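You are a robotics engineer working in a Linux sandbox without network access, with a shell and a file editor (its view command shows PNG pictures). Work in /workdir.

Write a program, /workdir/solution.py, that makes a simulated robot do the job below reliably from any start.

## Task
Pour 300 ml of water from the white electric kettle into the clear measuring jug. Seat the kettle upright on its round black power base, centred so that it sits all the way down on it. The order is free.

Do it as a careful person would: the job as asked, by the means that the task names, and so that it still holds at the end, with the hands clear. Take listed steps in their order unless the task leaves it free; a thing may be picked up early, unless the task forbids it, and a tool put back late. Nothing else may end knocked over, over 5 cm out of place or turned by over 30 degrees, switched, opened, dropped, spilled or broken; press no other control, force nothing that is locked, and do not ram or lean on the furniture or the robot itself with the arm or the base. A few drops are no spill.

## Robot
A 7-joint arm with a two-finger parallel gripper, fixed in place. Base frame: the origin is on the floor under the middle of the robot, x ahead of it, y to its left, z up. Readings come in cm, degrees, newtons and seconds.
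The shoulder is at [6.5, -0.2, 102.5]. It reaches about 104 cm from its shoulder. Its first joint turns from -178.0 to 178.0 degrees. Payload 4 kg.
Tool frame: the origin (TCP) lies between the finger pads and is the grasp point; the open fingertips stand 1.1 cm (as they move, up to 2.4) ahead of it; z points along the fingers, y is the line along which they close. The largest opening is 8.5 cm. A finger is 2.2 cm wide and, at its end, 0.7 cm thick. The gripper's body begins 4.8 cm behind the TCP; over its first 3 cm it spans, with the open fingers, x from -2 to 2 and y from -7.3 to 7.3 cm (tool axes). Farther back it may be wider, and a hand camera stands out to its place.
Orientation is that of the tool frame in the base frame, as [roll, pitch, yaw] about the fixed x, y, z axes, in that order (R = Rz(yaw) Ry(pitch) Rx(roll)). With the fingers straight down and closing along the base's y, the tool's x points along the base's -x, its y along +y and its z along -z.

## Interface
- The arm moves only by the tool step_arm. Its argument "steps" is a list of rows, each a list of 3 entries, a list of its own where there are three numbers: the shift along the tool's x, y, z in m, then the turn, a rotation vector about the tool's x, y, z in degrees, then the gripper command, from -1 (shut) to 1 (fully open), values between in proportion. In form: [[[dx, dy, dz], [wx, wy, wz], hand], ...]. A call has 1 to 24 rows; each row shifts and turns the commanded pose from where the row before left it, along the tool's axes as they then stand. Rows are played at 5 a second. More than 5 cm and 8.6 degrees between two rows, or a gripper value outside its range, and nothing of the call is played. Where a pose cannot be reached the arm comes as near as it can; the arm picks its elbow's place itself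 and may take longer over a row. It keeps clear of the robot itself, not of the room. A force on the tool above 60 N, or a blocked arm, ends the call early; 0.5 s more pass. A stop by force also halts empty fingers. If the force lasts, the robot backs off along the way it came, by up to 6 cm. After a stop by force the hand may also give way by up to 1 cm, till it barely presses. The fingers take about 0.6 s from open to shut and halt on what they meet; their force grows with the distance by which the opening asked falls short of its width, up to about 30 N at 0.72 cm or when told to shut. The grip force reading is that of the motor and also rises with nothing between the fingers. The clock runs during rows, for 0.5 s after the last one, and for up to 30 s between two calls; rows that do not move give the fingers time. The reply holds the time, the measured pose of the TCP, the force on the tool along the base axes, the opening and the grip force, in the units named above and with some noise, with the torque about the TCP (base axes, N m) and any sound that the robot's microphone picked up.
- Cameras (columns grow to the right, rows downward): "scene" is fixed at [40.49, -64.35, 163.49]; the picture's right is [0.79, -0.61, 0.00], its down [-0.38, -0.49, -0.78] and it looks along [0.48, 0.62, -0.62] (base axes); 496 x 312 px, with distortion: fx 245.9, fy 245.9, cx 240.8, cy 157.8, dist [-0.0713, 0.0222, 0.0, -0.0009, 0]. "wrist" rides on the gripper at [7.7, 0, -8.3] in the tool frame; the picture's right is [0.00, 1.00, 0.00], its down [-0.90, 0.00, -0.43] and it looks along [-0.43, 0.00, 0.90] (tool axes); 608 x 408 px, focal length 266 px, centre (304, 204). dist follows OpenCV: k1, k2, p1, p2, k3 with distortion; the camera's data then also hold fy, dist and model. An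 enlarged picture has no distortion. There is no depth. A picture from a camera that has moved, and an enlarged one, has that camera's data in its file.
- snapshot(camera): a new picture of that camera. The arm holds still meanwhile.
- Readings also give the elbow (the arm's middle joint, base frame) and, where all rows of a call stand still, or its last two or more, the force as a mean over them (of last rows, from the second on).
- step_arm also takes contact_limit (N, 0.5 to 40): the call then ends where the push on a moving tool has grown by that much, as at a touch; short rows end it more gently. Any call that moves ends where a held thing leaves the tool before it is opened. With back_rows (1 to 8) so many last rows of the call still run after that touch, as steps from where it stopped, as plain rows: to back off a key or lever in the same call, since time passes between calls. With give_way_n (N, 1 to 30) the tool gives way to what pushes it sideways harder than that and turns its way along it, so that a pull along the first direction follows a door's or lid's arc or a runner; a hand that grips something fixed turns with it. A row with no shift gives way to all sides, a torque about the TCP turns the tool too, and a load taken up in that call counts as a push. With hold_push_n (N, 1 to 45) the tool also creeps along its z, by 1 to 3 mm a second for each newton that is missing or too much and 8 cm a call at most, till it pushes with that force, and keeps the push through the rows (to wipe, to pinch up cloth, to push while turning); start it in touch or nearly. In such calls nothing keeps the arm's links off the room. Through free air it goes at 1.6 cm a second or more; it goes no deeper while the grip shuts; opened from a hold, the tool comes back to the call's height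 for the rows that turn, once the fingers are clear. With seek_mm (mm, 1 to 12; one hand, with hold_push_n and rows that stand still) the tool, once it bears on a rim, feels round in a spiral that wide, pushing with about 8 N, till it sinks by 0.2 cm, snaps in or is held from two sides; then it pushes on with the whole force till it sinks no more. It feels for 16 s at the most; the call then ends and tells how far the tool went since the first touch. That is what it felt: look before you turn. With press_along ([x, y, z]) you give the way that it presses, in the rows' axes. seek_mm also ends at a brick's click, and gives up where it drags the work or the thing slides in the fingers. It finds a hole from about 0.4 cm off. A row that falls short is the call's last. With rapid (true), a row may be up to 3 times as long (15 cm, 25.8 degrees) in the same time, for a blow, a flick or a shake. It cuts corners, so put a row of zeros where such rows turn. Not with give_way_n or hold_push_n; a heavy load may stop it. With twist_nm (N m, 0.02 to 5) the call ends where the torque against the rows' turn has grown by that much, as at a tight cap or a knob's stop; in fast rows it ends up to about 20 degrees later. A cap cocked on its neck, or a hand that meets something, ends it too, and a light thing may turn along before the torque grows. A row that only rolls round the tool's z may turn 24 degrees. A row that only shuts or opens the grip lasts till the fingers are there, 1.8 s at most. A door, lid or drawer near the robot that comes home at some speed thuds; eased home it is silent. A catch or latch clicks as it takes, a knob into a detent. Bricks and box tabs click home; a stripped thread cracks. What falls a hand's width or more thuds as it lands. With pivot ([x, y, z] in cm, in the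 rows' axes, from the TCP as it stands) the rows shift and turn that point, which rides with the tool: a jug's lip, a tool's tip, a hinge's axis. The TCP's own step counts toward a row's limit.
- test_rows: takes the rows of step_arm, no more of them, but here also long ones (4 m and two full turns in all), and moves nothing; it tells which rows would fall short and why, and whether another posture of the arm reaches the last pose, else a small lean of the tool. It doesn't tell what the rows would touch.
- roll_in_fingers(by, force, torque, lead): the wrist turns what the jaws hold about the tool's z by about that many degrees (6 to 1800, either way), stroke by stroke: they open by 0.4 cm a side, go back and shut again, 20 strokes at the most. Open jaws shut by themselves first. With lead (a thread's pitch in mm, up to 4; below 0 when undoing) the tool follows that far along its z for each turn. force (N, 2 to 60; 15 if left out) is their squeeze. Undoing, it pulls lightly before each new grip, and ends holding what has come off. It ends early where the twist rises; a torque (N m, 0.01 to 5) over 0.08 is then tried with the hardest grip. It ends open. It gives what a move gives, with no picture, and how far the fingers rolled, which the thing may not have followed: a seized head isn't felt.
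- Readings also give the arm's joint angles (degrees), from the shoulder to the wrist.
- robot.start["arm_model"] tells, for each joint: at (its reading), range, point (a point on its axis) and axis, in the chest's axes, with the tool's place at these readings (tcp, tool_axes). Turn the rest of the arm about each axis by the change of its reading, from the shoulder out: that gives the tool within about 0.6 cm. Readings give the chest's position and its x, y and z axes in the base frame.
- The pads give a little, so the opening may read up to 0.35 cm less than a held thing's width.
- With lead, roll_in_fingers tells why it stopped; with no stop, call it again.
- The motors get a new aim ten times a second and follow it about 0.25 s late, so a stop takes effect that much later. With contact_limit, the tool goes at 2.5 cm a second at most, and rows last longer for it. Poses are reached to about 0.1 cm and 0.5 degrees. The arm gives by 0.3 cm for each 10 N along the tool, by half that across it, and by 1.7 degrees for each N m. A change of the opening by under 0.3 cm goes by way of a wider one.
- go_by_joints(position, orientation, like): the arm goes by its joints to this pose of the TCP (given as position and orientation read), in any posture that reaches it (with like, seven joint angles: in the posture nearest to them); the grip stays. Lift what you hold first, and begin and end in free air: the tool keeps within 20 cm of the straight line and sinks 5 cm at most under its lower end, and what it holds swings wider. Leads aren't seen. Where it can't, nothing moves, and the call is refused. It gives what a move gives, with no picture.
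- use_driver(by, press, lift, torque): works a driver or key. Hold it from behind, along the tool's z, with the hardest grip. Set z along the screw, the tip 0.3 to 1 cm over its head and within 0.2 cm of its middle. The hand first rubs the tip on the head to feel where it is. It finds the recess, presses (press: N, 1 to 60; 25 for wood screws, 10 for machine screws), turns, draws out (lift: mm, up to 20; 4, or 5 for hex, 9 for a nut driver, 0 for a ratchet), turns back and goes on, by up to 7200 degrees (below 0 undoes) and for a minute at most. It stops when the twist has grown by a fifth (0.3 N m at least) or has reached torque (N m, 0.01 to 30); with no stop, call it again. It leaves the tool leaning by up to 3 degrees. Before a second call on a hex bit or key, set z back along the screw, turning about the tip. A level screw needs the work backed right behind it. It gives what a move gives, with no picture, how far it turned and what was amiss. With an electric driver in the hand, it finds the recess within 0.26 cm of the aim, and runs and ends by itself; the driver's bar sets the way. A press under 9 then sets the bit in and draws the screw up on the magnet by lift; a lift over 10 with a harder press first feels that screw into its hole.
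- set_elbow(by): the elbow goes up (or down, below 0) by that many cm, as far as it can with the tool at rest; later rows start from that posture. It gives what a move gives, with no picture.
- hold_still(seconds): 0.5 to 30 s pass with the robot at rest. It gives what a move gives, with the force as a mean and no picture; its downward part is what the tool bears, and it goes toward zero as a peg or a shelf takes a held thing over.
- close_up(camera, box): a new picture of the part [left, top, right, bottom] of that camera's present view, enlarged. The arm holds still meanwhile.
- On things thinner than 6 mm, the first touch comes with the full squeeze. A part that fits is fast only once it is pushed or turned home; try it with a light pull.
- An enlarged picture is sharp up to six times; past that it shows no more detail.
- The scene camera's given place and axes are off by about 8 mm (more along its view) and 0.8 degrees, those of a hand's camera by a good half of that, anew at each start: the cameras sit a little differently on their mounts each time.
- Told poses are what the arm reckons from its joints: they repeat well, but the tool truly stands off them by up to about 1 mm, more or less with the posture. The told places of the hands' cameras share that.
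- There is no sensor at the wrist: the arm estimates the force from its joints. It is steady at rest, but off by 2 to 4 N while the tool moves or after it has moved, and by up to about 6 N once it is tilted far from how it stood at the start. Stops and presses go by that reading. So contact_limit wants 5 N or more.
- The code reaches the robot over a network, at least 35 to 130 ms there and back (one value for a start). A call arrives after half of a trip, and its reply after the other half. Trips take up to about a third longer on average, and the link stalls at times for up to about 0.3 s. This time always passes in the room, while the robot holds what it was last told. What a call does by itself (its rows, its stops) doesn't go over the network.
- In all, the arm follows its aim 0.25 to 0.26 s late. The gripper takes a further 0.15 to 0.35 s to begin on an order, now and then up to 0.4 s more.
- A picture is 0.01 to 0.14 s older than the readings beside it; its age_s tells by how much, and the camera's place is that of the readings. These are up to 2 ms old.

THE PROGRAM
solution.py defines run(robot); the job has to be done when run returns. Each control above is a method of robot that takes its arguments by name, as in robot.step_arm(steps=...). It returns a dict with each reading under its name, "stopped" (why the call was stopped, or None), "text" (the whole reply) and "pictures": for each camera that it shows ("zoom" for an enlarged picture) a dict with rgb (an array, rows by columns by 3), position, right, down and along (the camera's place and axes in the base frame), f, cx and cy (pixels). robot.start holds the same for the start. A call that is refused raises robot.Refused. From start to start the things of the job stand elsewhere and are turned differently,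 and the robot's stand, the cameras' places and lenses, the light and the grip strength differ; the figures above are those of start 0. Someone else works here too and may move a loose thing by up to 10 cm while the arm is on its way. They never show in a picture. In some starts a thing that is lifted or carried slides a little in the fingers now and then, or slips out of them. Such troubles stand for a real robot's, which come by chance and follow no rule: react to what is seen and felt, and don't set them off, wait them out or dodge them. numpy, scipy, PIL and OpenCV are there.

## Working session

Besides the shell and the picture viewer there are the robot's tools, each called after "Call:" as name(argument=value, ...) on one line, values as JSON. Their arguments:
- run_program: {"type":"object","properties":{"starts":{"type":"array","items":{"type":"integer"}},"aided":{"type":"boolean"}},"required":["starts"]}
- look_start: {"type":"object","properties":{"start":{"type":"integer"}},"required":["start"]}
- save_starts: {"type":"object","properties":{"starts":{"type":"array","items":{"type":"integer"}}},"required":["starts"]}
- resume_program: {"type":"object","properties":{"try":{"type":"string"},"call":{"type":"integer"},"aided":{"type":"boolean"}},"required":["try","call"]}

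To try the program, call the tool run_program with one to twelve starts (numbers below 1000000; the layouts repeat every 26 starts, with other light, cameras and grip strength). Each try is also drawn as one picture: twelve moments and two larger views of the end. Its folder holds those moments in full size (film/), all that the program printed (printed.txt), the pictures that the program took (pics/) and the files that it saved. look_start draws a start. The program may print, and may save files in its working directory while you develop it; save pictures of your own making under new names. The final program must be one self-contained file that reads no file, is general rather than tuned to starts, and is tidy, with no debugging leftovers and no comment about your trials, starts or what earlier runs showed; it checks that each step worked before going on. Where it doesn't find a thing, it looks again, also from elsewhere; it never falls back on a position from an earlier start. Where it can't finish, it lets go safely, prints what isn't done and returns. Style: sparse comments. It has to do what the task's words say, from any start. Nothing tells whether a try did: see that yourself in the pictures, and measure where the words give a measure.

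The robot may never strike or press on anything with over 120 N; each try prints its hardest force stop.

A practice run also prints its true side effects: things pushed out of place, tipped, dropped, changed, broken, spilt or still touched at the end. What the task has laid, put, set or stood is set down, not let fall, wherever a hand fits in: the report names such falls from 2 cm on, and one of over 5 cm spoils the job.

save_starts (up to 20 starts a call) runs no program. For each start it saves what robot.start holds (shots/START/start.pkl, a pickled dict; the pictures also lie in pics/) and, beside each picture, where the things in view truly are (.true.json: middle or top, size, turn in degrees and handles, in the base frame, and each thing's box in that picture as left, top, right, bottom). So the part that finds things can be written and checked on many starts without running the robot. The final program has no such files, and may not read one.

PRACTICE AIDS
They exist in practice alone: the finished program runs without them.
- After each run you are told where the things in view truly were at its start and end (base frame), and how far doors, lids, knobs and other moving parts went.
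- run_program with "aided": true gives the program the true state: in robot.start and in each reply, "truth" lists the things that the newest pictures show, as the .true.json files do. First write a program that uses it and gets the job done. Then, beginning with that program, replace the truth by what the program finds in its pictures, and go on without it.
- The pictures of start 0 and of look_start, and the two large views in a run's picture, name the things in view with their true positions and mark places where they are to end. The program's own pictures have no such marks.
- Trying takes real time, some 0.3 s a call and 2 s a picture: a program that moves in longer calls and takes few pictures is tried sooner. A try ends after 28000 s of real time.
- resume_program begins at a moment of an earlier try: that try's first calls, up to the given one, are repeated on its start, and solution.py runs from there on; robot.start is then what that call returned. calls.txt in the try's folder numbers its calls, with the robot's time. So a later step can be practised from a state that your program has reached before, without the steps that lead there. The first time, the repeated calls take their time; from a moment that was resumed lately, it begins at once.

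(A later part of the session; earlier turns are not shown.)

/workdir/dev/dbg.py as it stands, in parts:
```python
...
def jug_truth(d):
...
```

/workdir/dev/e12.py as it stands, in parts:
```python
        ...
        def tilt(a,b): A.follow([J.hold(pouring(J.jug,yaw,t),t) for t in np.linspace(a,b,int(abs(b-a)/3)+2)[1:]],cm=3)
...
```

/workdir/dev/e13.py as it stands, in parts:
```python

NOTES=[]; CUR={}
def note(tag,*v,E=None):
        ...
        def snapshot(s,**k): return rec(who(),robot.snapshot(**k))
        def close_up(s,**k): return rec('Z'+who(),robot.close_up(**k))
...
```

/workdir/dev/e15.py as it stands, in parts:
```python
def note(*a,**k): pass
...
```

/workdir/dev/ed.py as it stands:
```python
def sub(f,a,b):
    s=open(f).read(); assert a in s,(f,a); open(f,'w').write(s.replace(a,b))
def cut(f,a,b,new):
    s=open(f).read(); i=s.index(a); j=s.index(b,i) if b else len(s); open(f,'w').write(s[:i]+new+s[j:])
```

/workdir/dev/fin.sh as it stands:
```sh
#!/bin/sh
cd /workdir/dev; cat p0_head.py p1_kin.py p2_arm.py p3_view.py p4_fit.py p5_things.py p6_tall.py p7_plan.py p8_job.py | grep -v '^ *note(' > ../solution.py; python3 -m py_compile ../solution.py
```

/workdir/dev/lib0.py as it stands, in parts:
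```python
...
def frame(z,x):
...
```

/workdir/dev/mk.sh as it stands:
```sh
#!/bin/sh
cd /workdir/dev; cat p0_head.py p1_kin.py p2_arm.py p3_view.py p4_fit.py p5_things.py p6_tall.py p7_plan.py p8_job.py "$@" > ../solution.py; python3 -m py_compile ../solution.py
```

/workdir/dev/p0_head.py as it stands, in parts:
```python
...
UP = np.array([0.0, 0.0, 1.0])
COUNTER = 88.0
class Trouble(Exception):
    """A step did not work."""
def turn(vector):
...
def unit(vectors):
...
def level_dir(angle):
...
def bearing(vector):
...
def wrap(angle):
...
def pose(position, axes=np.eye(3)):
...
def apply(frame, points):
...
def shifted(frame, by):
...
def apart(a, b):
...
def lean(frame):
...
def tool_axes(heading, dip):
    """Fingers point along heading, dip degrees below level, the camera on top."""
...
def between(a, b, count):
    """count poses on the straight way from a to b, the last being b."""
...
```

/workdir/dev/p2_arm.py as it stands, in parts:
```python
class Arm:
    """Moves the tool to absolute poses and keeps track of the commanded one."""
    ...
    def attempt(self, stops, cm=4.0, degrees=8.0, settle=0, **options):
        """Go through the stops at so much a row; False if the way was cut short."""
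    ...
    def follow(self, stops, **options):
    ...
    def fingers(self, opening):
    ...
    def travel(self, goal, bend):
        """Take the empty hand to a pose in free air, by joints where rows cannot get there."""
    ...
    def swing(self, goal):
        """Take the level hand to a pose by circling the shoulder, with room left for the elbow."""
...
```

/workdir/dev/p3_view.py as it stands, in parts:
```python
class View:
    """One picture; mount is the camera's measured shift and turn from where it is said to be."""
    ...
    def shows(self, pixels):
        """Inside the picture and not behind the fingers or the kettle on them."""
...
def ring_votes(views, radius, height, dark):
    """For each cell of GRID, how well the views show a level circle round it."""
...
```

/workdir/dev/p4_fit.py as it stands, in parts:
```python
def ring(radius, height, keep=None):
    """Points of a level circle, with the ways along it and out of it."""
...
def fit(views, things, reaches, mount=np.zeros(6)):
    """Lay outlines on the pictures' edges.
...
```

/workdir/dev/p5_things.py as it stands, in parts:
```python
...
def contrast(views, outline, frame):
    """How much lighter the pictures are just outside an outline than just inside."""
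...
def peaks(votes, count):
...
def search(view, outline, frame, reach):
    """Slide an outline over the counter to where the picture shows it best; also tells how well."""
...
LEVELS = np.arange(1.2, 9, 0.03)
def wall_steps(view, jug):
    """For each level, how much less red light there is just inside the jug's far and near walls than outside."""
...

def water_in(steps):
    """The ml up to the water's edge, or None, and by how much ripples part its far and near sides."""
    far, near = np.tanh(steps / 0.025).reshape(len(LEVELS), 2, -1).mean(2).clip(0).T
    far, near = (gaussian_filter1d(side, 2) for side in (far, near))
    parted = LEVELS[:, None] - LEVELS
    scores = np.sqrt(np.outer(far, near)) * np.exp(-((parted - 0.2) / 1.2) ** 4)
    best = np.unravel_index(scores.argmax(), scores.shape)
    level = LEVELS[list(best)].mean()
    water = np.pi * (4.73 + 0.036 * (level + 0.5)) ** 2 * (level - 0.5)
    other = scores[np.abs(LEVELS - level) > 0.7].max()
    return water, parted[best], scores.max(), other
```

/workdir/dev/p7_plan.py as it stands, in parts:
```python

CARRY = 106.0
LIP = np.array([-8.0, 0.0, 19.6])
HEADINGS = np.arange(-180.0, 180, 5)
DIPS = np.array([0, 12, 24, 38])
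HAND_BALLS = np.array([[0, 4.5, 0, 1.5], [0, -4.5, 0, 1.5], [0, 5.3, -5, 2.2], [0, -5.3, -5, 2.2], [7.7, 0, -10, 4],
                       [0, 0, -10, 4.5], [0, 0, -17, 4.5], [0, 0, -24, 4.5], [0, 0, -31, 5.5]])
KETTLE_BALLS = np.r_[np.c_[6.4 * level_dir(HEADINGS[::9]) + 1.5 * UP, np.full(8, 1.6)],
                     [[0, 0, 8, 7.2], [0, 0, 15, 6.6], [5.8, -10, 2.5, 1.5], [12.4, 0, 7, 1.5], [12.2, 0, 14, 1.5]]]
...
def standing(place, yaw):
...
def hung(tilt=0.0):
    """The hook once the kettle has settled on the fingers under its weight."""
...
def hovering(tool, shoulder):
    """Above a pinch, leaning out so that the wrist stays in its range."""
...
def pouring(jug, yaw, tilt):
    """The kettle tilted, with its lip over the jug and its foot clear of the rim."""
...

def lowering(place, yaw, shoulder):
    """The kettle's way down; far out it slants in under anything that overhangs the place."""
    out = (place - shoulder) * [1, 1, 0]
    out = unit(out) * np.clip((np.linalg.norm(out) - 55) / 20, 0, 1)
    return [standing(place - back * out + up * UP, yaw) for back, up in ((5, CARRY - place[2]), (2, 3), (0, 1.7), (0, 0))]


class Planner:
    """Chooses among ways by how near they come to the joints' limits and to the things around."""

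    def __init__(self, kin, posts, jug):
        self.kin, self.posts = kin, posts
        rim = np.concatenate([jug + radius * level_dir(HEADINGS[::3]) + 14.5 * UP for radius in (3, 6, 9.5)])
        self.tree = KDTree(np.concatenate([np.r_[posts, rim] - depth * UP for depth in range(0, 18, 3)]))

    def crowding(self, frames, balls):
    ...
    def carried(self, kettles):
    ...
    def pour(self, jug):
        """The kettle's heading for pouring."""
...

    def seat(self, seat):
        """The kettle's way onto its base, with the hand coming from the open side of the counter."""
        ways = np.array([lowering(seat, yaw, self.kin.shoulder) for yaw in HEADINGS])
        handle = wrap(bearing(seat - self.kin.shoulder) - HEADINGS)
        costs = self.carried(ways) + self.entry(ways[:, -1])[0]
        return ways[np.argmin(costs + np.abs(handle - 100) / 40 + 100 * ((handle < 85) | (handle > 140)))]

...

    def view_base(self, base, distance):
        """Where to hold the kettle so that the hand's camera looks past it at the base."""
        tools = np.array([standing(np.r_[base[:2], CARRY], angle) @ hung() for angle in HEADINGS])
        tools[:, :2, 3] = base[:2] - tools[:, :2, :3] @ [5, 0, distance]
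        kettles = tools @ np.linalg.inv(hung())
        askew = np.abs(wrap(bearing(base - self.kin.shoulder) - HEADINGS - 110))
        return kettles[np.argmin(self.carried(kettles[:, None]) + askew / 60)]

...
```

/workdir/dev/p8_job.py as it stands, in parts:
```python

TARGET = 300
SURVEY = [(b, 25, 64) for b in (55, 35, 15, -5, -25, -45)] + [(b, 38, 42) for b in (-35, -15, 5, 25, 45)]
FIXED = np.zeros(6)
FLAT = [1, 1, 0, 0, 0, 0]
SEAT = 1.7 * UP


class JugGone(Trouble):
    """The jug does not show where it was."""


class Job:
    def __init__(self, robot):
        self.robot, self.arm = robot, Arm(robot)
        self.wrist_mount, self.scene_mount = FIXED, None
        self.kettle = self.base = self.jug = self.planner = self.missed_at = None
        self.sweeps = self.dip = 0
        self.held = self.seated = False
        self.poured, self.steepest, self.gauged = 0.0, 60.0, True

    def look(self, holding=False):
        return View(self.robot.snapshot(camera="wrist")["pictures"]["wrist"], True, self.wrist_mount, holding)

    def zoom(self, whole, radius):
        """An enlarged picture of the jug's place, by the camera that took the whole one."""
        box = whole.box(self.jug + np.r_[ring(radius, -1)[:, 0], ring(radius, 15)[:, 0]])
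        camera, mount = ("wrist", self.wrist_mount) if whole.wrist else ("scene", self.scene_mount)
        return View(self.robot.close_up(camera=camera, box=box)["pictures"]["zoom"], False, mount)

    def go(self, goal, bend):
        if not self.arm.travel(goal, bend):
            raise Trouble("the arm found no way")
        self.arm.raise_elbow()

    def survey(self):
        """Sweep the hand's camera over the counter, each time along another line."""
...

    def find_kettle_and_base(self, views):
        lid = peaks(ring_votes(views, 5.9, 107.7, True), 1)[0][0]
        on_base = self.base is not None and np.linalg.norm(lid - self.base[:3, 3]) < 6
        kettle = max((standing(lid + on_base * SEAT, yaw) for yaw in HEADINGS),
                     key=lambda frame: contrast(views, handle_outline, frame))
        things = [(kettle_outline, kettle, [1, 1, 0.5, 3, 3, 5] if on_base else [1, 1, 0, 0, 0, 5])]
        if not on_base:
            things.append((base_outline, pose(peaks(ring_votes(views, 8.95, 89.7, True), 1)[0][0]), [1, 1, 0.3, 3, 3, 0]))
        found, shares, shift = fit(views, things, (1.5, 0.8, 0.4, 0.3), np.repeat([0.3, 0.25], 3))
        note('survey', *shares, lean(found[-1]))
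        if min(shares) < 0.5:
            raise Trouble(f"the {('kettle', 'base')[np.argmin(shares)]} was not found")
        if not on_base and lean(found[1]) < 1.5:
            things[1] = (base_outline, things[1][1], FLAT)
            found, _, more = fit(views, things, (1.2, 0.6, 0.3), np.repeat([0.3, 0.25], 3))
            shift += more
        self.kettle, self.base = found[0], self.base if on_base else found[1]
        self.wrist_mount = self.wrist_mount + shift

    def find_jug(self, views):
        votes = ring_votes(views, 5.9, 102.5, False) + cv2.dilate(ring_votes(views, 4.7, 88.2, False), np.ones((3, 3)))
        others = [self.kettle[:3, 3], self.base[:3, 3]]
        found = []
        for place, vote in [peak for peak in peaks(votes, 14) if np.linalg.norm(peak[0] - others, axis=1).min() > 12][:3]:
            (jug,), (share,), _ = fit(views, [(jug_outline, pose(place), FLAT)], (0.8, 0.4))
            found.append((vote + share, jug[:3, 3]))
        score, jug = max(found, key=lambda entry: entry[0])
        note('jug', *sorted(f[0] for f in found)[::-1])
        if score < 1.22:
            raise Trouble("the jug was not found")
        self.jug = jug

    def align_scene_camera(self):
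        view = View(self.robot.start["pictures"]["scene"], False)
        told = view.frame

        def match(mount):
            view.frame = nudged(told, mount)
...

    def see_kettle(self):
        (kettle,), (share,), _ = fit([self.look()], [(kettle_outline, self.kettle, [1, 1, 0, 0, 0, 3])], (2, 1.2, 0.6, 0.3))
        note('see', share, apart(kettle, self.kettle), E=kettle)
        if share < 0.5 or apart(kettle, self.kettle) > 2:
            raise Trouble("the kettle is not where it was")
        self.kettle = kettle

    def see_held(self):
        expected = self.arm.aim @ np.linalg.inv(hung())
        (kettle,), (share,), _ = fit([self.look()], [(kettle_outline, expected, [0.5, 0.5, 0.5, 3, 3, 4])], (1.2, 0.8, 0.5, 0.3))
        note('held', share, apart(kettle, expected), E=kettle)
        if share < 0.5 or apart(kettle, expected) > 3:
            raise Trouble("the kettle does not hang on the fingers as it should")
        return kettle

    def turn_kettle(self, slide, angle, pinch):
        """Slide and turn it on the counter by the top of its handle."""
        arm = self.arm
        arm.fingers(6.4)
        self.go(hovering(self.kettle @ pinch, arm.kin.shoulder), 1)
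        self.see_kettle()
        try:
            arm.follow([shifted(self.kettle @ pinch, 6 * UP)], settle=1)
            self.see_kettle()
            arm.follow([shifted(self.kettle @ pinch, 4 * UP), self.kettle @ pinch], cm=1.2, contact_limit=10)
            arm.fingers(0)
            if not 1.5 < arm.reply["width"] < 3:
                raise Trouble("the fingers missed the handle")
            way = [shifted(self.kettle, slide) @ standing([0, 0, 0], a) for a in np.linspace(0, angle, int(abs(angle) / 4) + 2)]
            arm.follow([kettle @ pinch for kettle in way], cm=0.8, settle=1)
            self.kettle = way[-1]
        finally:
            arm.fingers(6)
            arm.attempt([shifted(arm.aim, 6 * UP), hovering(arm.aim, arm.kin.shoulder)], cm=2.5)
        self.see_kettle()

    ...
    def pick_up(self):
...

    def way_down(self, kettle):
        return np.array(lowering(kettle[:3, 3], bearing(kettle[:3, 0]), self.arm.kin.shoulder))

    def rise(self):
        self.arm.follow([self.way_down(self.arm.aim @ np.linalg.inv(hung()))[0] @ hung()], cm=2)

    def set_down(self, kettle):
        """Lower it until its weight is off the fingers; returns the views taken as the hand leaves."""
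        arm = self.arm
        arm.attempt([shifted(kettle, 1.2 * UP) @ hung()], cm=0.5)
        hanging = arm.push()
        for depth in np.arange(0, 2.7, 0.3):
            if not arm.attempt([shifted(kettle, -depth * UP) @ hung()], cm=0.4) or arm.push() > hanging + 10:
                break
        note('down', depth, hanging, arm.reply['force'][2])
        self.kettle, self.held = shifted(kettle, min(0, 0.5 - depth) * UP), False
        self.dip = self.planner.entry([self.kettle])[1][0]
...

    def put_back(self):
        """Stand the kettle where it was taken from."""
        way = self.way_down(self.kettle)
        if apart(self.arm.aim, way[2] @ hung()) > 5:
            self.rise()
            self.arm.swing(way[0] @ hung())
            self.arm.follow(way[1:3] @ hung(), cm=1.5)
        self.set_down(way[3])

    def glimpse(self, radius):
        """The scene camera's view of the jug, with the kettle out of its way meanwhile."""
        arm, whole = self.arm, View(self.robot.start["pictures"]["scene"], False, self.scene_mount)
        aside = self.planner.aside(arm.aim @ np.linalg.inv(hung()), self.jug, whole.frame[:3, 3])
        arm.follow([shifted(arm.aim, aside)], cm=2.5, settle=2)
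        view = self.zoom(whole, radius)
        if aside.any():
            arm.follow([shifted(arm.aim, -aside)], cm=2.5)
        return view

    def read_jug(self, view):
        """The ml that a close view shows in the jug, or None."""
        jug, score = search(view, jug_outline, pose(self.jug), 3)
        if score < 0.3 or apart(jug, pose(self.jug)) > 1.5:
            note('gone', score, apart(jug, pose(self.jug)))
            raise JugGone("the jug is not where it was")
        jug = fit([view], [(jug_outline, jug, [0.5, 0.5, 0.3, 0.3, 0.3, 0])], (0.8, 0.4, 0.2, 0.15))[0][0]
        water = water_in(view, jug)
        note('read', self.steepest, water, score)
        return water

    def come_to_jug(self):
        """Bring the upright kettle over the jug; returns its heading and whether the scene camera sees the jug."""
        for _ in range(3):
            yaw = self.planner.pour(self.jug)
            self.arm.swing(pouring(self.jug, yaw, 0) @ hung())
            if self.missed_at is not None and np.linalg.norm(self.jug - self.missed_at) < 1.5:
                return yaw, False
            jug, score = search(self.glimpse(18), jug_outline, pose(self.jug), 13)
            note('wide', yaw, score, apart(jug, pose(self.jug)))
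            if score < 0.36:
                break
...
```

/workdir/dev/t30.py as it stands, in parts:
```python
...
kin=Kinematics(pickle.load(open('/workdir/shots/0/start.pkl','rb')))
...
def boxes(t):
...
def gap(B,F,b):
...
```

```bash
cd /workdir/dev; cp p8_job.py old2_job.py; cp p7_plan.py old2_plan.py; python3 - <<'E'
from ed import *
cut('p5_things.py','def water_in',None,'''def water_in(steps):
    """The ml up to the water's edge, or None. Ripples move its far and near sides apart by equal amounts."""
    far, near = gaussian_filter1d(np.tanh(steps / 0.025).reshape(len(LEVELS), 2, -1).mean(2).clip(0), 2, axis=0).T
    scores = np.sqrt(np.outer(far, near)) * np.exp(-((LEVELS[:, None] - LEVELS - 0.2) / 1.2) ** 4)
    level = LEVELS[list(np.unravel_index(scores.argmax(), scores.shape))].mean()
    note('water', scores.max(), level, np.diff(LEVELS[list(np.unravel_index(scores.argmax(), scores.shape))])[0])
    return np.pi * (4.73 + 0.036 * (level + 0.5)) ** 2 * (level - 0.5) if scores.max() > 0.6 else None
''')
cut('p7_plan.py','def lowering','class Planner','''def lowering(kettle, shoulder):
    """The kettle's way down to a pose; far out it slants in under anything that overhangs the place."""
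    out = (kettle[:3, 3] - shoulder) * [1, 1, 0]
    out = unit(out) * np.clip((np.linalg.norm(out) - 55) / 20, 0, 1)
    top = standing(np.r_[kettle[:2, 3], CARRY] - 5 * out, bearing(kettle[:3, 0]))
    return np.array([top, shifted(kettle, 3 * UP - 2 * out), shifted(kettle, 1.7 * UP), kettle])


''')
sub('p7_plan.py','''    def seat(self, seat):''','''    def seat(self, base):''')
sub('p7_plan.py','''lowering(seat, yaw, self.kin.shoulder) for yaw in HEADINGS])
        handle = wrap(bearing(seat - self''','''lowering(base @ standing(SEAT, yaw), self.kin.shoulder) for yaw in HEADINGS])
        handle = wrap(bearing(base[:3, 3] - self''')
sub('p7_plan.py','CARRY = 106.0\n','CARRY = 106.0\nSEAT = 1.7 * UP\n')
cut('p7_plan.py','    def view_base',None,'''    def view(self, place, distance):
        """Where to hold the kettle so that the hand's camera looks past it at a place."""
        tools = np.array([standing(np.r_[place[:2], CARRY], angle) @ hung() for angle in HEADINGS])
        tools[:, :2, 3] = place[:2] - tools[:, :2, :3] @ [5, 0, distance]
        kettles = tools @ np.linalg.inv(hung())
        askew = np.abs(wrap(bearing(place - self.kin.shoulder) - HEADINGS - 110))
        return kettles[np.argmin(self.carried(kettles[:, None]) + askew / 60)]
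''')
f='p8_job.py'
cut(f,'TARGET = 300','    def go(self','''TARGET = 300
UNTILTED = 65.0
SURVEY = [(b, 25, 64) for b in (55, 35, 15, -5, -25, -45)] + [(b, 38, 42) for b in (-35, -15, 5, 25, 45)]
FIXED = np.zeros(6)
FLAT = [1, 1, 0, 0, 0, 0]
LEANING = [1, 1, 0.7, 5, 5, 5]
WIDE = (3, 2, 1.2, 0.8, 0.4, 0.3)


class Job:
    def __init__(self, robot):
        self.robot, self.arm = robot, Arm(robot)
        self.wrist_mount, self.scene_mount = FIXED, None
        self.kettle = self.base = self.jug = self.planner = self.empty = None
        self.sweeps = self.seatings = self.dip = 0
        self.held = self.seated = self.gauged = False
        self.poured, self.steepest, self.tilt, self.heading = 0.0, UNTILTED, 0.0, 0.0

    def look(self, holding=False):
        return View(self.robot.snapshot(camera="wrist")["pictures"]["wrist"], True, self.wrist_mount, holding)

    def zoom(self, whole, place, radius, height):
        """An enlarged picture of a place, by the camera that took the whole one."""
        box = whole.box(place + np.r_[ring(radius, -1)[:, 0], ring(radius, height)[:, 0]])
        camera, mount = ("wrist", self.wrist_mount) if whole.wrist else ("scene", self.scene_mount)
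        return View(self.robot.close_up(camera=camera, box=box)["pictures"]["zoom"], whole.wrist, mount, whole.holding)

''')
cut(f,'    def find_kettle_and_base','    def find_jug','''    def find_kettle_and_base(self, views):
        lid = peaks(ring_votes(views, 5.9, 107.7, True), 1)[0][0]
        if self.seatings and np.linalg.norm(lid - self.base[:3, 3]) < 8:
            (self.kettle,), (share,), _ = fit(views, [(kettle_outline, self.kettle, LEANING)], WIDE)
            note('resurvey', share, E=self.kettle)
            if share > 0.5:
                return
        kettle = max((standing(lid, yaw) for yaw in HEADINGS), key=lambda frame: contrast(views, handle_outline, frame))
        base = pose(peaks(ring_votes(views, 8.95, 89.7, True), 1)[0][0])
        things = [(kettle_outline, kettle, [1, 1, 0, 0, 0, 5]), (base_outline, base, [1, 1, 0.3, 3, 3, 0])]
        found, shares, shift = fit(views, things, (1.5, 0.8, 0.4, 0.3), np.repeat([0.3, 0.25], 3))
        note('survey', *shares, lean(found[-1]))
        if min(shares) < 0.5:
            raise Trouble(f"the {('kettle', 'base')[np.argmin(shares)]} was not found")
        flat = lean(found[1]) < 2 and shares[1] > 0.75
        if flat:
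            things[1] = (base_outline, base, FLAT)
            found, _, more = fit(views, things, (1.2, 0.6, 0.3), np.repeat([0.3, 0.25], 3))
            shift += more
        self.kettle, self.base = found
        self.wrist_mount = self.wrist_mount + shift
        if not flat:
            self.inspect_base()

    def inspect_base(self):
        """Measure from above how a base lies that its cord props up."""
        place, views = self.base[:3, 3], []
        for aside in (-30, 0, 30):
            heading = bearing(place - self.arm.kin.shoulder) + aside
            if self.arm.travel(pose(place - 13 * level_dir(heading) + 29 * UP, tool_axes(heading, 42)), 1):
                views.append(self.zoom(self.look(), place, 12, 4))
        (base,), (share,), _ = fit(views, [(base_outline, self.base, LEANING[:5] + [0])], (1, 0.6, 0.4, 0.25, 0.2))
        note('inspect', len(views), share, *apply(base, SEAT), lean(base), bearing(base[:3, 2]))
        if share > 0.5:
            self.base = base

''')
cut(f,'    def see_kettle','    def turn_kettle','''    def see_kettle(self):
        (kettle,), (share,), _ = fit([self.look()], [(kettle_outline, self.kettle, [1, 1, 0, 0, 0, 3])], WIDE[1:])
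        note('see', share, apart(kettle, self.kettle), E=kettle)
        if share < 0.5 or apart(kettle, self.kettle) > 2:
            raise Trouble("the kettle is not where it was")
        self.kettle = kettle

    def see_held(self):
        thing = (kettle_outline, self.arm.aim @ np.linalg.inv(hung()), [0.5, 0.5, 0.5, 3, 3, 4])
        (kettle,), (share,), _ = fit([self.look()], [thing], (1.2, 0.8, 0.5, 0.3))
        note('held', share, apart(kettle, thing[1]), E=kettle)
        if share < 0.5 or apart(kettle, thing[1]) > 3:
            raise Trouble("the kettle does not hang on the fingers as it should")
        return kettle

''')
cut(f,'    def way_down','    def set_down','''    def rise(self):
        kettle = self.arm.aim @ np.linalg.inv(hung())
        self.arm.follow([lowering(kettle, self.arm.kin.shoulder)[0] @ hung()], cm=2)

''')
cut(f,'    def put_back',None,'''    def put_back(self):
        """Stand the kettle where it was taken from; where the arm cannot get there, below where it is."""
        way = lowering(self.kettle, self.arm.kin.shoulder)
        try:
            if apart(self.arm.aim, way[2] @ hung()) > 5:
                self.tilt_to(0)
                self.rise()
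                self.arm.swing(way[0] @ hung())
                self.arm.follow(way[1:3] @ hung(), cm=1.5)
        except Trouble:
            kettle = self.arm.aim @ np.linalg.inv(hung())
            way[3] = standing(np.r_[kettle[:2, 3], COUNTER], bearing(kettle[:3, 0]))
        self.set_down(way[3])

    def look_past(self, place, distance):
        """The hand camera's view of a place, past the upright kettle."""
        self.arm.swing(self.planner.view(place, distance) @ hung())
        return self.look(holding=True)

    def glimpse(self):
        """The scene camera's view of the jug, with the kettle out of its way meanwhile."""
        arm, whole = self.arm, View(self.robot.start["pictures"]["scene"], False, self.scene_mount)
        aside = self.planner.aside(arm.aim @ np.linalg.inv(hung()), self.jug, whole.frame[:3, 3])
        arm.follow([shifted(arm.aim, aside)], cm=2.5, settle=3)
        view = self.zoom(whole, self.jug, 7.5, 15)
        if aside.any():
            arm.follow([shifted(arm.aim, -aside)], cm=2.5)
        return view

    def read_jug(self, view, empty=None):
        """Whether a close view shows the jug in its place; takes its level too, if that shows."""
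        jug, score = search(view, jug_outline, pose(self.jug), 8)
        note('sight', view.wrist, score, apart(jug, pose(self.jug)))
        if score < 0.4 or apart(jug, pose(self.jug)) > 1.5:
            return False
        jug = fit([view], [(jug_outline, jug, [0.5, 0.5, 0.3, 0.3, 0.3, 0])], (0.4, 0.3, 0.3))[0][0]
        water = water_in(wall_steps(view, jug) - (wall_steps(empty, jug) if empty else 0))
        if water and self.steepest > UNTILTED:
            self.poured, self.gauged = water, True
        note('read', self.steepest, water, score)
        return True

    def come_to_jug(self):
        self.heading = self.planner.pour(self.jug)
        self.arm.swing(pouring(self.jug, self.heading, 0) @ hung())

    def check_jug(self):
        """See that the jug stands under the lip and read it, by the scene camera or else by the hand's."""
        for distance in (38, 44, 33, 38):
            view = self.glimpse()
            if self.read_jug(view, self.empty):
                if self.steepest == UNTILTED:
                    self.empty = view
                if self.gauged or self.steepest < 79:
                    return
            self.tilt_to(0)
            whole = self.look_past(self.jug, distance)
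            jug, score = search(self.zoom(whole, self.jug, 18, 15), jug_outline, pose(self.jug), 13)
            note('past', score, apart(jug, pose(self.jug)))
            if score > 0.45 and apart(jug, pose(self.jug)) > 1:
                self.jug, self.empty = jug[:3, 3], None
                self.planner = Planner(self.arm.kin, self.planner.posts, self.jug)
            elif self.read_jug(self.zoom(whole, self.jug, 7.5, 15)):
                return self.come_to_jug()
            self.come_to_jug()
        raise Trouble("the jug was not found")

    def tilt_to(self, tilt):
        while self.tilt != tilt:
            way = np.linspace(self.tilt, tilt, int(abs(tilt - self.tilt) / 3) + 2)[1:]
            self.tilt = tilt
            self.arm.follow([pouring(self.jug, self.heading, t) @ hung(t) for t in way], cm=3)

    def short(self):
        return self.poured < TARGET - 9 and self.steepest < (98 if self.poured else 85)

    def fill(self):
        """Pour by steps of the tilt. A step gives some 11 ml, and 22 ml more for each degree that it adds."""
        self.come_to_jug()
        self.see_held()
        self.check_jug()
        if self.steepest == UNTILTED:
            self.tilt_to(50)
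            self.check_jug()
        while self.short():
            need = TARGET - self.poured
            step = np.clip((need - 35 * (need > 60) - 11) / 22, 0, 5)
            self.steepest, self.gauged = self.steepest + step, False
            self.poured += 11 + 22 * step if self.poured else 0
            self.tilt_to(self.steepest)
            self.robot.hold_still(seconds=2.5)
            self.tilt_to(self.steepest - 12)
            self.check_jug()
        self.tilt_to(0)

    def find_base(self):
        """Look at the base past the kettle, until two sightings agree."""
        for distance in (36, 43, 31):
            view = self.look_past(self.base[:3, 3], distance)
            base, score = search(view, base_outline, self.base, 13)
            base = fit([view], [(base_outline, base, FLAT)], (0.8, 0.4, 0.3))[0][0]
            note('base', score, apart(base, self.base))
            if score > 0.35 and apart(base, self.base) < 1.2:
                self.base = between(self.base, base, 2)[0]
                return
            if score > 0.35:
                self.base = base
        raise Trouble("the base was not found")

    def seat(self):
        self.find_base()
        way, off = self.planner.seat(self.base), np.zeros(3)
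        self.arm.swing(way[0] @ hung())
        for stops in (way[:1], way[1:3], way[2:3]):
            self.arm.follow([shifted(kettle, -off) @ hung() for kettle in stops], cm=1.5, settle=1)
            error = (self.see_held() - stops[-1])[:3, 3] * [1, 1, 0]
            off += error - unit(error) * min(0.25, np.linalg.norm(error))
        note('slip', *off)
        self.seatings += 1
        views = self.set_down(shifted(way[3], -off))
        (kettle,), (share,), _ = fit(views[1:], [(kettle_outline, self.kettle, LEANING)], WIDE)
        error = kettle[:3, 3] - way[3, :3, 3]
        note('seated', share, *error, lean(kettle), E=kettle)
        if share < 0.5:
            raise Trouble("the kettle is not where it was set down")
        self.kettle = kettle
        self.seated = (np.linalg.norm(error[:2]) < 1.2 and error[2] < 0.6 and kettle[2, 3] > COUNTER + 1
                       and lean(kettle) < max(2, lean(self.base) + 0.5))

    def work(self):
        if self.planner is None:
            self.survey()
        self.pick_up()
        if self.short():
            self.fill()
        self.seat()

    def missing(self):
        checks = (("the level in the jug could not be read", self.gauged),
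                  (f"the jug holds about {self.poured:.0f} ml", abs(self.poured - TARGET) < 25),
                  ("the kettle is not seated on its base", self.seated))
        return [what for what, done in checks if not done]


def run(robot):
    job = Job(robot)
    for _ in range(8):
        try:
            job.work()
        except (Trouble, robot.Refused) as trouble:
            print(f"Starting over: {trouble}.")
            if job.held:
                job.put_back()
            job.planner = None
        if not job.short() and (job.seated or job.seatings >= 3):
            break
    if job.missing():
        print(f"Not done: {'; '.join(job.missing())}.")
    else:
        print(f"Done: the jug holds about {job.poured:.0f} ml and the kettle is seated on its base.")
''')
sub(f,'''        while self.tilt != tilt:''','''        if tilt != self.tilt:''')
E
cat t30.py | head -30; cat e14.py
```

```text
exec(open('lab.py').read()); import sys,os
kin=Kinematics(pickle.load(open('/workdir/shots/0/start.pkl','rb')))
C=pickle.load(open('lay.pkl','rb')) if os.path.exists('lay.pkl') else {}
for d in sorted(glob.glob('../runs/0[12][09345678]*_start*'))+sorted(glob.glob('../runs/0[3-9]*_start*')):
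    run=d.split('/')[-1]; lay=int(run.split('start')[1])%26
    if lay in C or not os.path.exists(d+'/job.pkl') or int(run[:3])<19: continue
    L=load(run); S=[e for e in L if e[0].startswith('survey')][:11]; m=pickle.load(open(d+'/job.pkl','rb'))['wrist_mount']
    tr=alltruth(L[:13]); T=ktrue(tr); B=np.array(things(tr)['kettle base']['top']); J,_=jug_truth(tr); C[lay]=(run,tall_things([View(e[1],True,m) for e in S],[(apply(T,[3,0,0]),13),(B,10),(J,11),(kin.shoulder,22)]),tr,things(alltruth(L)))
pickle.dump(C,open('lay.pkl','wb'))
ALL={}
def boxes(t):
    out=[]
    for n,k in t.items():
        if n=='measuring jug':
            out+=[(n,standing(jug_truth({'truth':[k]})[0]+7.2*UP,k['yaw']+a),np.array([5.8,2.4,7.2])) for a in (0,45,90,135)]+[('jug handl',standing(k['centre'],k['yaw']),np.array([k['size'][0]/2,1,7.2]))]
        elif 'size' in k and 'centre' in k and len(k['size'])==3 and not n.startswith(('kettle','electric','dish cloth')) and k['centre'][2]>88:
            out.append((n,standing(k['centre'],k.get('yaw',0)),np.array(k['size'])/2))
    return out
def gap(B,F,b):
    p=placed(np.array(F),b); best=(99,'')
    for n,T,h in B:
        g=(np.linalg.norm(np.maximum(np.abs(apply(np.linalg.inv(T),p))-h,0),axis=-1)-b[:,3]).min()
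        if g<best[0]: best=(g,n)
    return '%.0f %s'%(best[0],best[1].split()[-1][:5])
if __name__=='__main__':
  for lay in sorted(C):
    run,posts,tr,th=C[lay]; Bx=boxes(th)
    T=ktrue(tr); B=np.array(things(tr)['kettle base']['top']); J,_=jug_truth(tr)
    P=Planner(kin,posts,J); print('%2d'%lay,end=' ')
    t0=time.time(); g=P.grab(T,B); t0=time.time()-t0; w=P.seat(B); K=shifted(T,g[1])@standing([0,0,0],g[2]); d=P.entry([K])[1][0]; h=hooking(K,d); d2=P.entry([w[-1]])[1][0]

def run(robot):
    st=dict(robot.start); st.update({k:v for k,v in pickle.load(open('/workdir/shots/13/start.pkl','rb')).items() if k not in st})
    class R:
        start=st
        def __getattr__(s,k): return getattr(robot,k)
    A=Arm(R()); A.grip=-1.0
    def K():
        robot.snapshot(camera='scene'); r=robot.hold_still(seconds=.5); return kpose(r),r
    K0,_=K(); T0=A.aim; rel=np.linalg.inv(K0)@T0; print(rel[:3,3])
    for name,sh,ang,lift in (('pull',[7,0,0],0,0),('push',[0,0,0],0,0),('side',[0,7,0],0,0),('back',[0,0,0],0,0),('pull+',[7,0,0],0,.3),('push+',[0,0,0],0,.3),('pullturn',[7,0,0],-40,0),('pushturn',[0,0,0],0,0)):
        G=K0@standing(np.array(sh,float),ang); cur=A.aim@np.linalg.inv(rel)
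        ok=A.attempt([shifted(k@rel,lift*UP) for k in between(cur,G,12)],settle=1); f=A.reply['force']; k,r=K()
        print(name,ok,dpose(G,k,(0,0,0)),f,r['width'])
```

```bash
cd /workdir/dev; python3 - <<'E'
from ed import *
f='p8_job.py'
cut(f,'    def put_back','    def look_past','''    def put_back(self):
        """Stand the kettle where it was taken from."""
        way = lowering(self.kettle, self.arm.kin.shoulder)
        if apart(self.arm.aim, way[2] @ hung()) > 5:
            self.tilt_to(0)
            self.rise()
            self.arm.swing(way[0] @ hung())
            self.arm.follow(way[1:3] @ hung(), cm=1.5)
        self.set_down(way[3])

''')
sub(f,'        self.jug = jug\n','        self.jug, self.empty = jug, None\n')
sub(f,'/ 22, 0, 5)','/ 22, 0.1, 5)')
sub(f,'''            self.tilt_to(50)
            self.check_jug()
''','''            self.tilt_to(50)
            self.check_jug()
        elif self.poured:
            self.steepest -= 2  # taken up anew, the kettle may hang a little steeper
''')
sub(f,'''    def missing(self):''','''    def let_go(self):
        """Free the hand in a place known to be clear, and have the counter surveyed anew."""
        for way_out in (self.put_back, self.seat, self.put_back):
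            try:
                if self.held:
                    way_out()
            except (Trouble, self.robot.Refused) as trouble:
                print(f"Could not set the kettle down there: {trouble}.")
        self.planner = None

    def missing(self):''')
sub(f,'''            if job.held:
                job.put_back()
            job.planner = None
        if not job.short() and (job.seated or job.seatings >= 3):''','''            job.let_go()
        if job.held or (not job.short() and (job.seated or job.seatings >= 3)):''')
cut('e13.py','''        try:
            w=View''','    finally:','''        if AFTER: AFTER(J)
''')
sub('e13.py','NOTES=[];','AFTER=None; NOTES=[];')
E
cat > e16.py <<'E'

def AFTER(J):
    A=J.arm; J.robot.hold_still(seconds=1)
    J.read_jug(J.zoom(View(J.robot.snapshot(camera='scene')['pictures']['scene'],False,J.scene_mount),J.jug,7.5,15),J.empty)
    c,yaw=jug_truth(J.robot.start); b=bearing(c-A.kin.shoulder); h=yaw if abs(wrap(yaw-b))<90 else yaw+180
    side=max((1,-1),key=lambda s:np.linalg.norm(c+6*level_dir(h+90*s)-A.kin.shoulder))
    P=pose(c+5.8*level_dir(h+90*side)+13.3*UP,tool_axes(h,90)); A.fingers(3)
    if not A.travel(hovering(P,A.kin.shoulder),1): return note('dump','no way')
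    C=pose(A.kin.shoulder*[1,1,0]+52*level_dir(b)+124*UP,tool_axes(b,90))
    ok=[A.attempt([shifted(P,5*UP),P],cm=1.5)]; A.fingers(0)
    ok.append(A.attempt([shifted(P,12*UP),C],cm=2,degrees=5))
    ok.append(A.attempt([pose(C[:3,3],turn(side*a*level_dir(b))@C[:3,:3]) for a in (40,80,118)],degrees=4)); J.robot.hold_still(seconds=4)
    r=J.robot.snapshot(camera='scene'); note('dump',ok,things(r).get('measuring jug',{}).get('tilt'))
E
cat > sm.py <<'E'
import sys,glob,re
for d in sorted(glob.glob(f'/workdir/runs/{sys.argv[1]}_start*'),key=lambda d:int(d.split('start')[1])):
    try: N=open(d+'/notes.txt').read().split('\n')
    except: continue
    s=int(d.split('start')[1]); o=['%d(L%d)'%(s,s%26)]; reads=[]; wat=None
    for l in N:
        w=l.split()
        if len(w)<3: continue
        t=w[2]
        if t=='water': wat=w; continue
        if t=='sight' and float(w[4])>.5 and float(w[5])<1: continue
        if t=='read':
            if w[4]!='None': reads.append('%.1f:%.0f'%(float(w[3]),float(w[4]))+('~' if abs(float(wat[5]))>.3 else '')+('(%s)'%wat[3] if float(wat[3])<.72 else ''))
            elif float(wat[3])>.35 or float(w[3])>76: reads.append('%.1f:-(%s@%s)'%(float(w[3]),wat[3],wat[4]))
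            continue
        if reads: o.append(' '.join(reads)); reads=[]
        if t=='see' and float(w[3])>.68 and float(w[4])<.6: continue
        if t=='held' and float(w[3])>.75 and float(w[4])<.9: continue
        if t in('pinch','slip') or (t=='down' and .1<float(w[3])<.7) or (t=='base' and float(w[3])>.6 and float(w[4])<.6): continue
        if t=='survey' and min(map(float,w[3:-1]))>.75 and float(w[-1])<2 or t=='jug' and float(w[3])>1.35: continue
        if t=='plan' and float(w[3])<6: continue
        o.append(' '.join(w[1:] if t not in('plan','seated') else w[2:]))
    print('; '.join(o+[' '.join(reads)]))
E
./mk.sh dbg.py e13.py e16.py; cat > t50.py <<'E'
src=open('t30.py').read(); exec(src[:src.index("if __name__")])
for lay in sorted(C):
    run,posts,tr,th=C[lay]; Bx=boxes(th); J,_=jug_truth(tr); P=Planner(kin,posts,J); o=[]
    for d in (38,44,33):
        k=P.view(J,d); o.append('%.1f %s/%s'%(P.carried(k[None,None])[0],gap(Bx,[k],KETTLE_BALLS),gap(Bx,[k@hung()],HAND_BALLS)))
    print(lay,J[:2].round(),*o,sep=' | ')
E
python3 t50.py
```

```text
0 | [42. -3.] | 120.2 18 handl/23 handl | 126.5 23 handl/29 handl | 115.8 14 handl/19 handl
1 | [32.  1.] | 131.0 24 handl/28 handl | 139.2 29 handl/34 handl | 125.3 20 handl/24 handl
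2 | [32.  3.] | 131.7 27 handl/31 handl | 140.2 32 handl/37 handl | 125.9 23 jug/27 handl
3 | [38. 16.] | 119.9 26 handl/31 handl | 126.2 32 handl/37 handl | 115.4 22 handl/27 handl
4 | [30.  5.] | 133.0 27 jug/31 jug | 141.9 32 jug/37 jug | 127.1 22 handl/27 jug
5 | [36. -7.] | 125.9 27 jug/32 jug | 133.2 33 jug/38 jug | 120.9 23 jug/28 jug
6 | [ 23. -20.] | 131.4 28 jug/32 jug | 139.8 33 jug/38 jug | 125.7 23 jug/28 jug
7 | [37.  2.] | 124.9 27 jug/32 jug | 131.9 33 jug/38 jug | 119.7 22 handl/27 jug
8 | [46.  7.] | 115.6 27 jug/31 handl | 121.2 33 handl/36 handl | 111.7 23 jug/26 handl
9 | [38.  4.] | 124.0 23 handl/28 handl | 130.9 29 handl/34 handl | 119.2 19 handl/24 handl
10 | [41. 15.] | 117.5 24 handl/28 handl | 123.2 29 handl/34 handl | 113.3 19 handl/24 handl
11 | [34. 14.] | 124.8 27 handl/31 handl | 131.8 32 handl/37 handl | 119.8 23 handl/27 handl
12 | [45.  0.] | 117.0 27 jug/32 jug | 122.8 33 jug/38 jug | 112.9 23 jug/28 jug
13 | [39. -2.] | 123.3 27 jug/32 jug | 130.1 33 jug/38 jug | 118.5 23 jug/28 jug
14 | [31. -7.] | 131.0 26 handl/32 jug | 139.4 33 jug/38 jug | 125.3 21 handl/28 jug
15 | [32. -5.] | 130.7 27 handl/31 handl | 139.0 32 handl/37 handl | 125.0 23 jug/27 handl
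16 | [41.  8.] | 119.7 27 handl/33 jug | 125.9 33 handl/38 jug | 115.2 22 handl/28 jug
17 | [31.  3.] | 132.6 27 handl/30 handl | 141.3 31 handl/35 handl | 126.8 23 jug/26 handl
18 | [48.  5.] | 114.1 27 jug/32 jug | 119.5 33 jug/38 jug | 110.4 23 jug/27 jug
19 | [33. -8.] | 128.5 25 handl/29 handl | 136.1 30 handl/34 handl | 123.0 22 handl/25 handl
20 | [42. -4.] | 120.3 27 handl/30 handl | 126.3 32 handl/36 handl | 115.6 23 jug/26 handl
21 | [31.  6.] | 132.1 26 handl/32 jug | 140.7 33 jug/38 jug | 126.3 21 handl/28 jug
22 | [45. 15.] | 114.5 27 jug/32 jug | 119.9 33 jug/38 jug | 110.7 23 jug/28 jug
23 | [ 36. -37.] | 110.2 27 jug/32 jug | 114.7 33 jug/38 jug | 107.1 23 jug/28 jug
24 | [37.  7.] | 124.5 28 jug/32 jug | 131.4 33 jug/38 jug | 119.3 23 jug/28 jug
25 | [ 34. -11.] | 126.7 27 jug/32 jug | 133.9 33 jug/38 jug | 121.3 23 jug/27 jug
```

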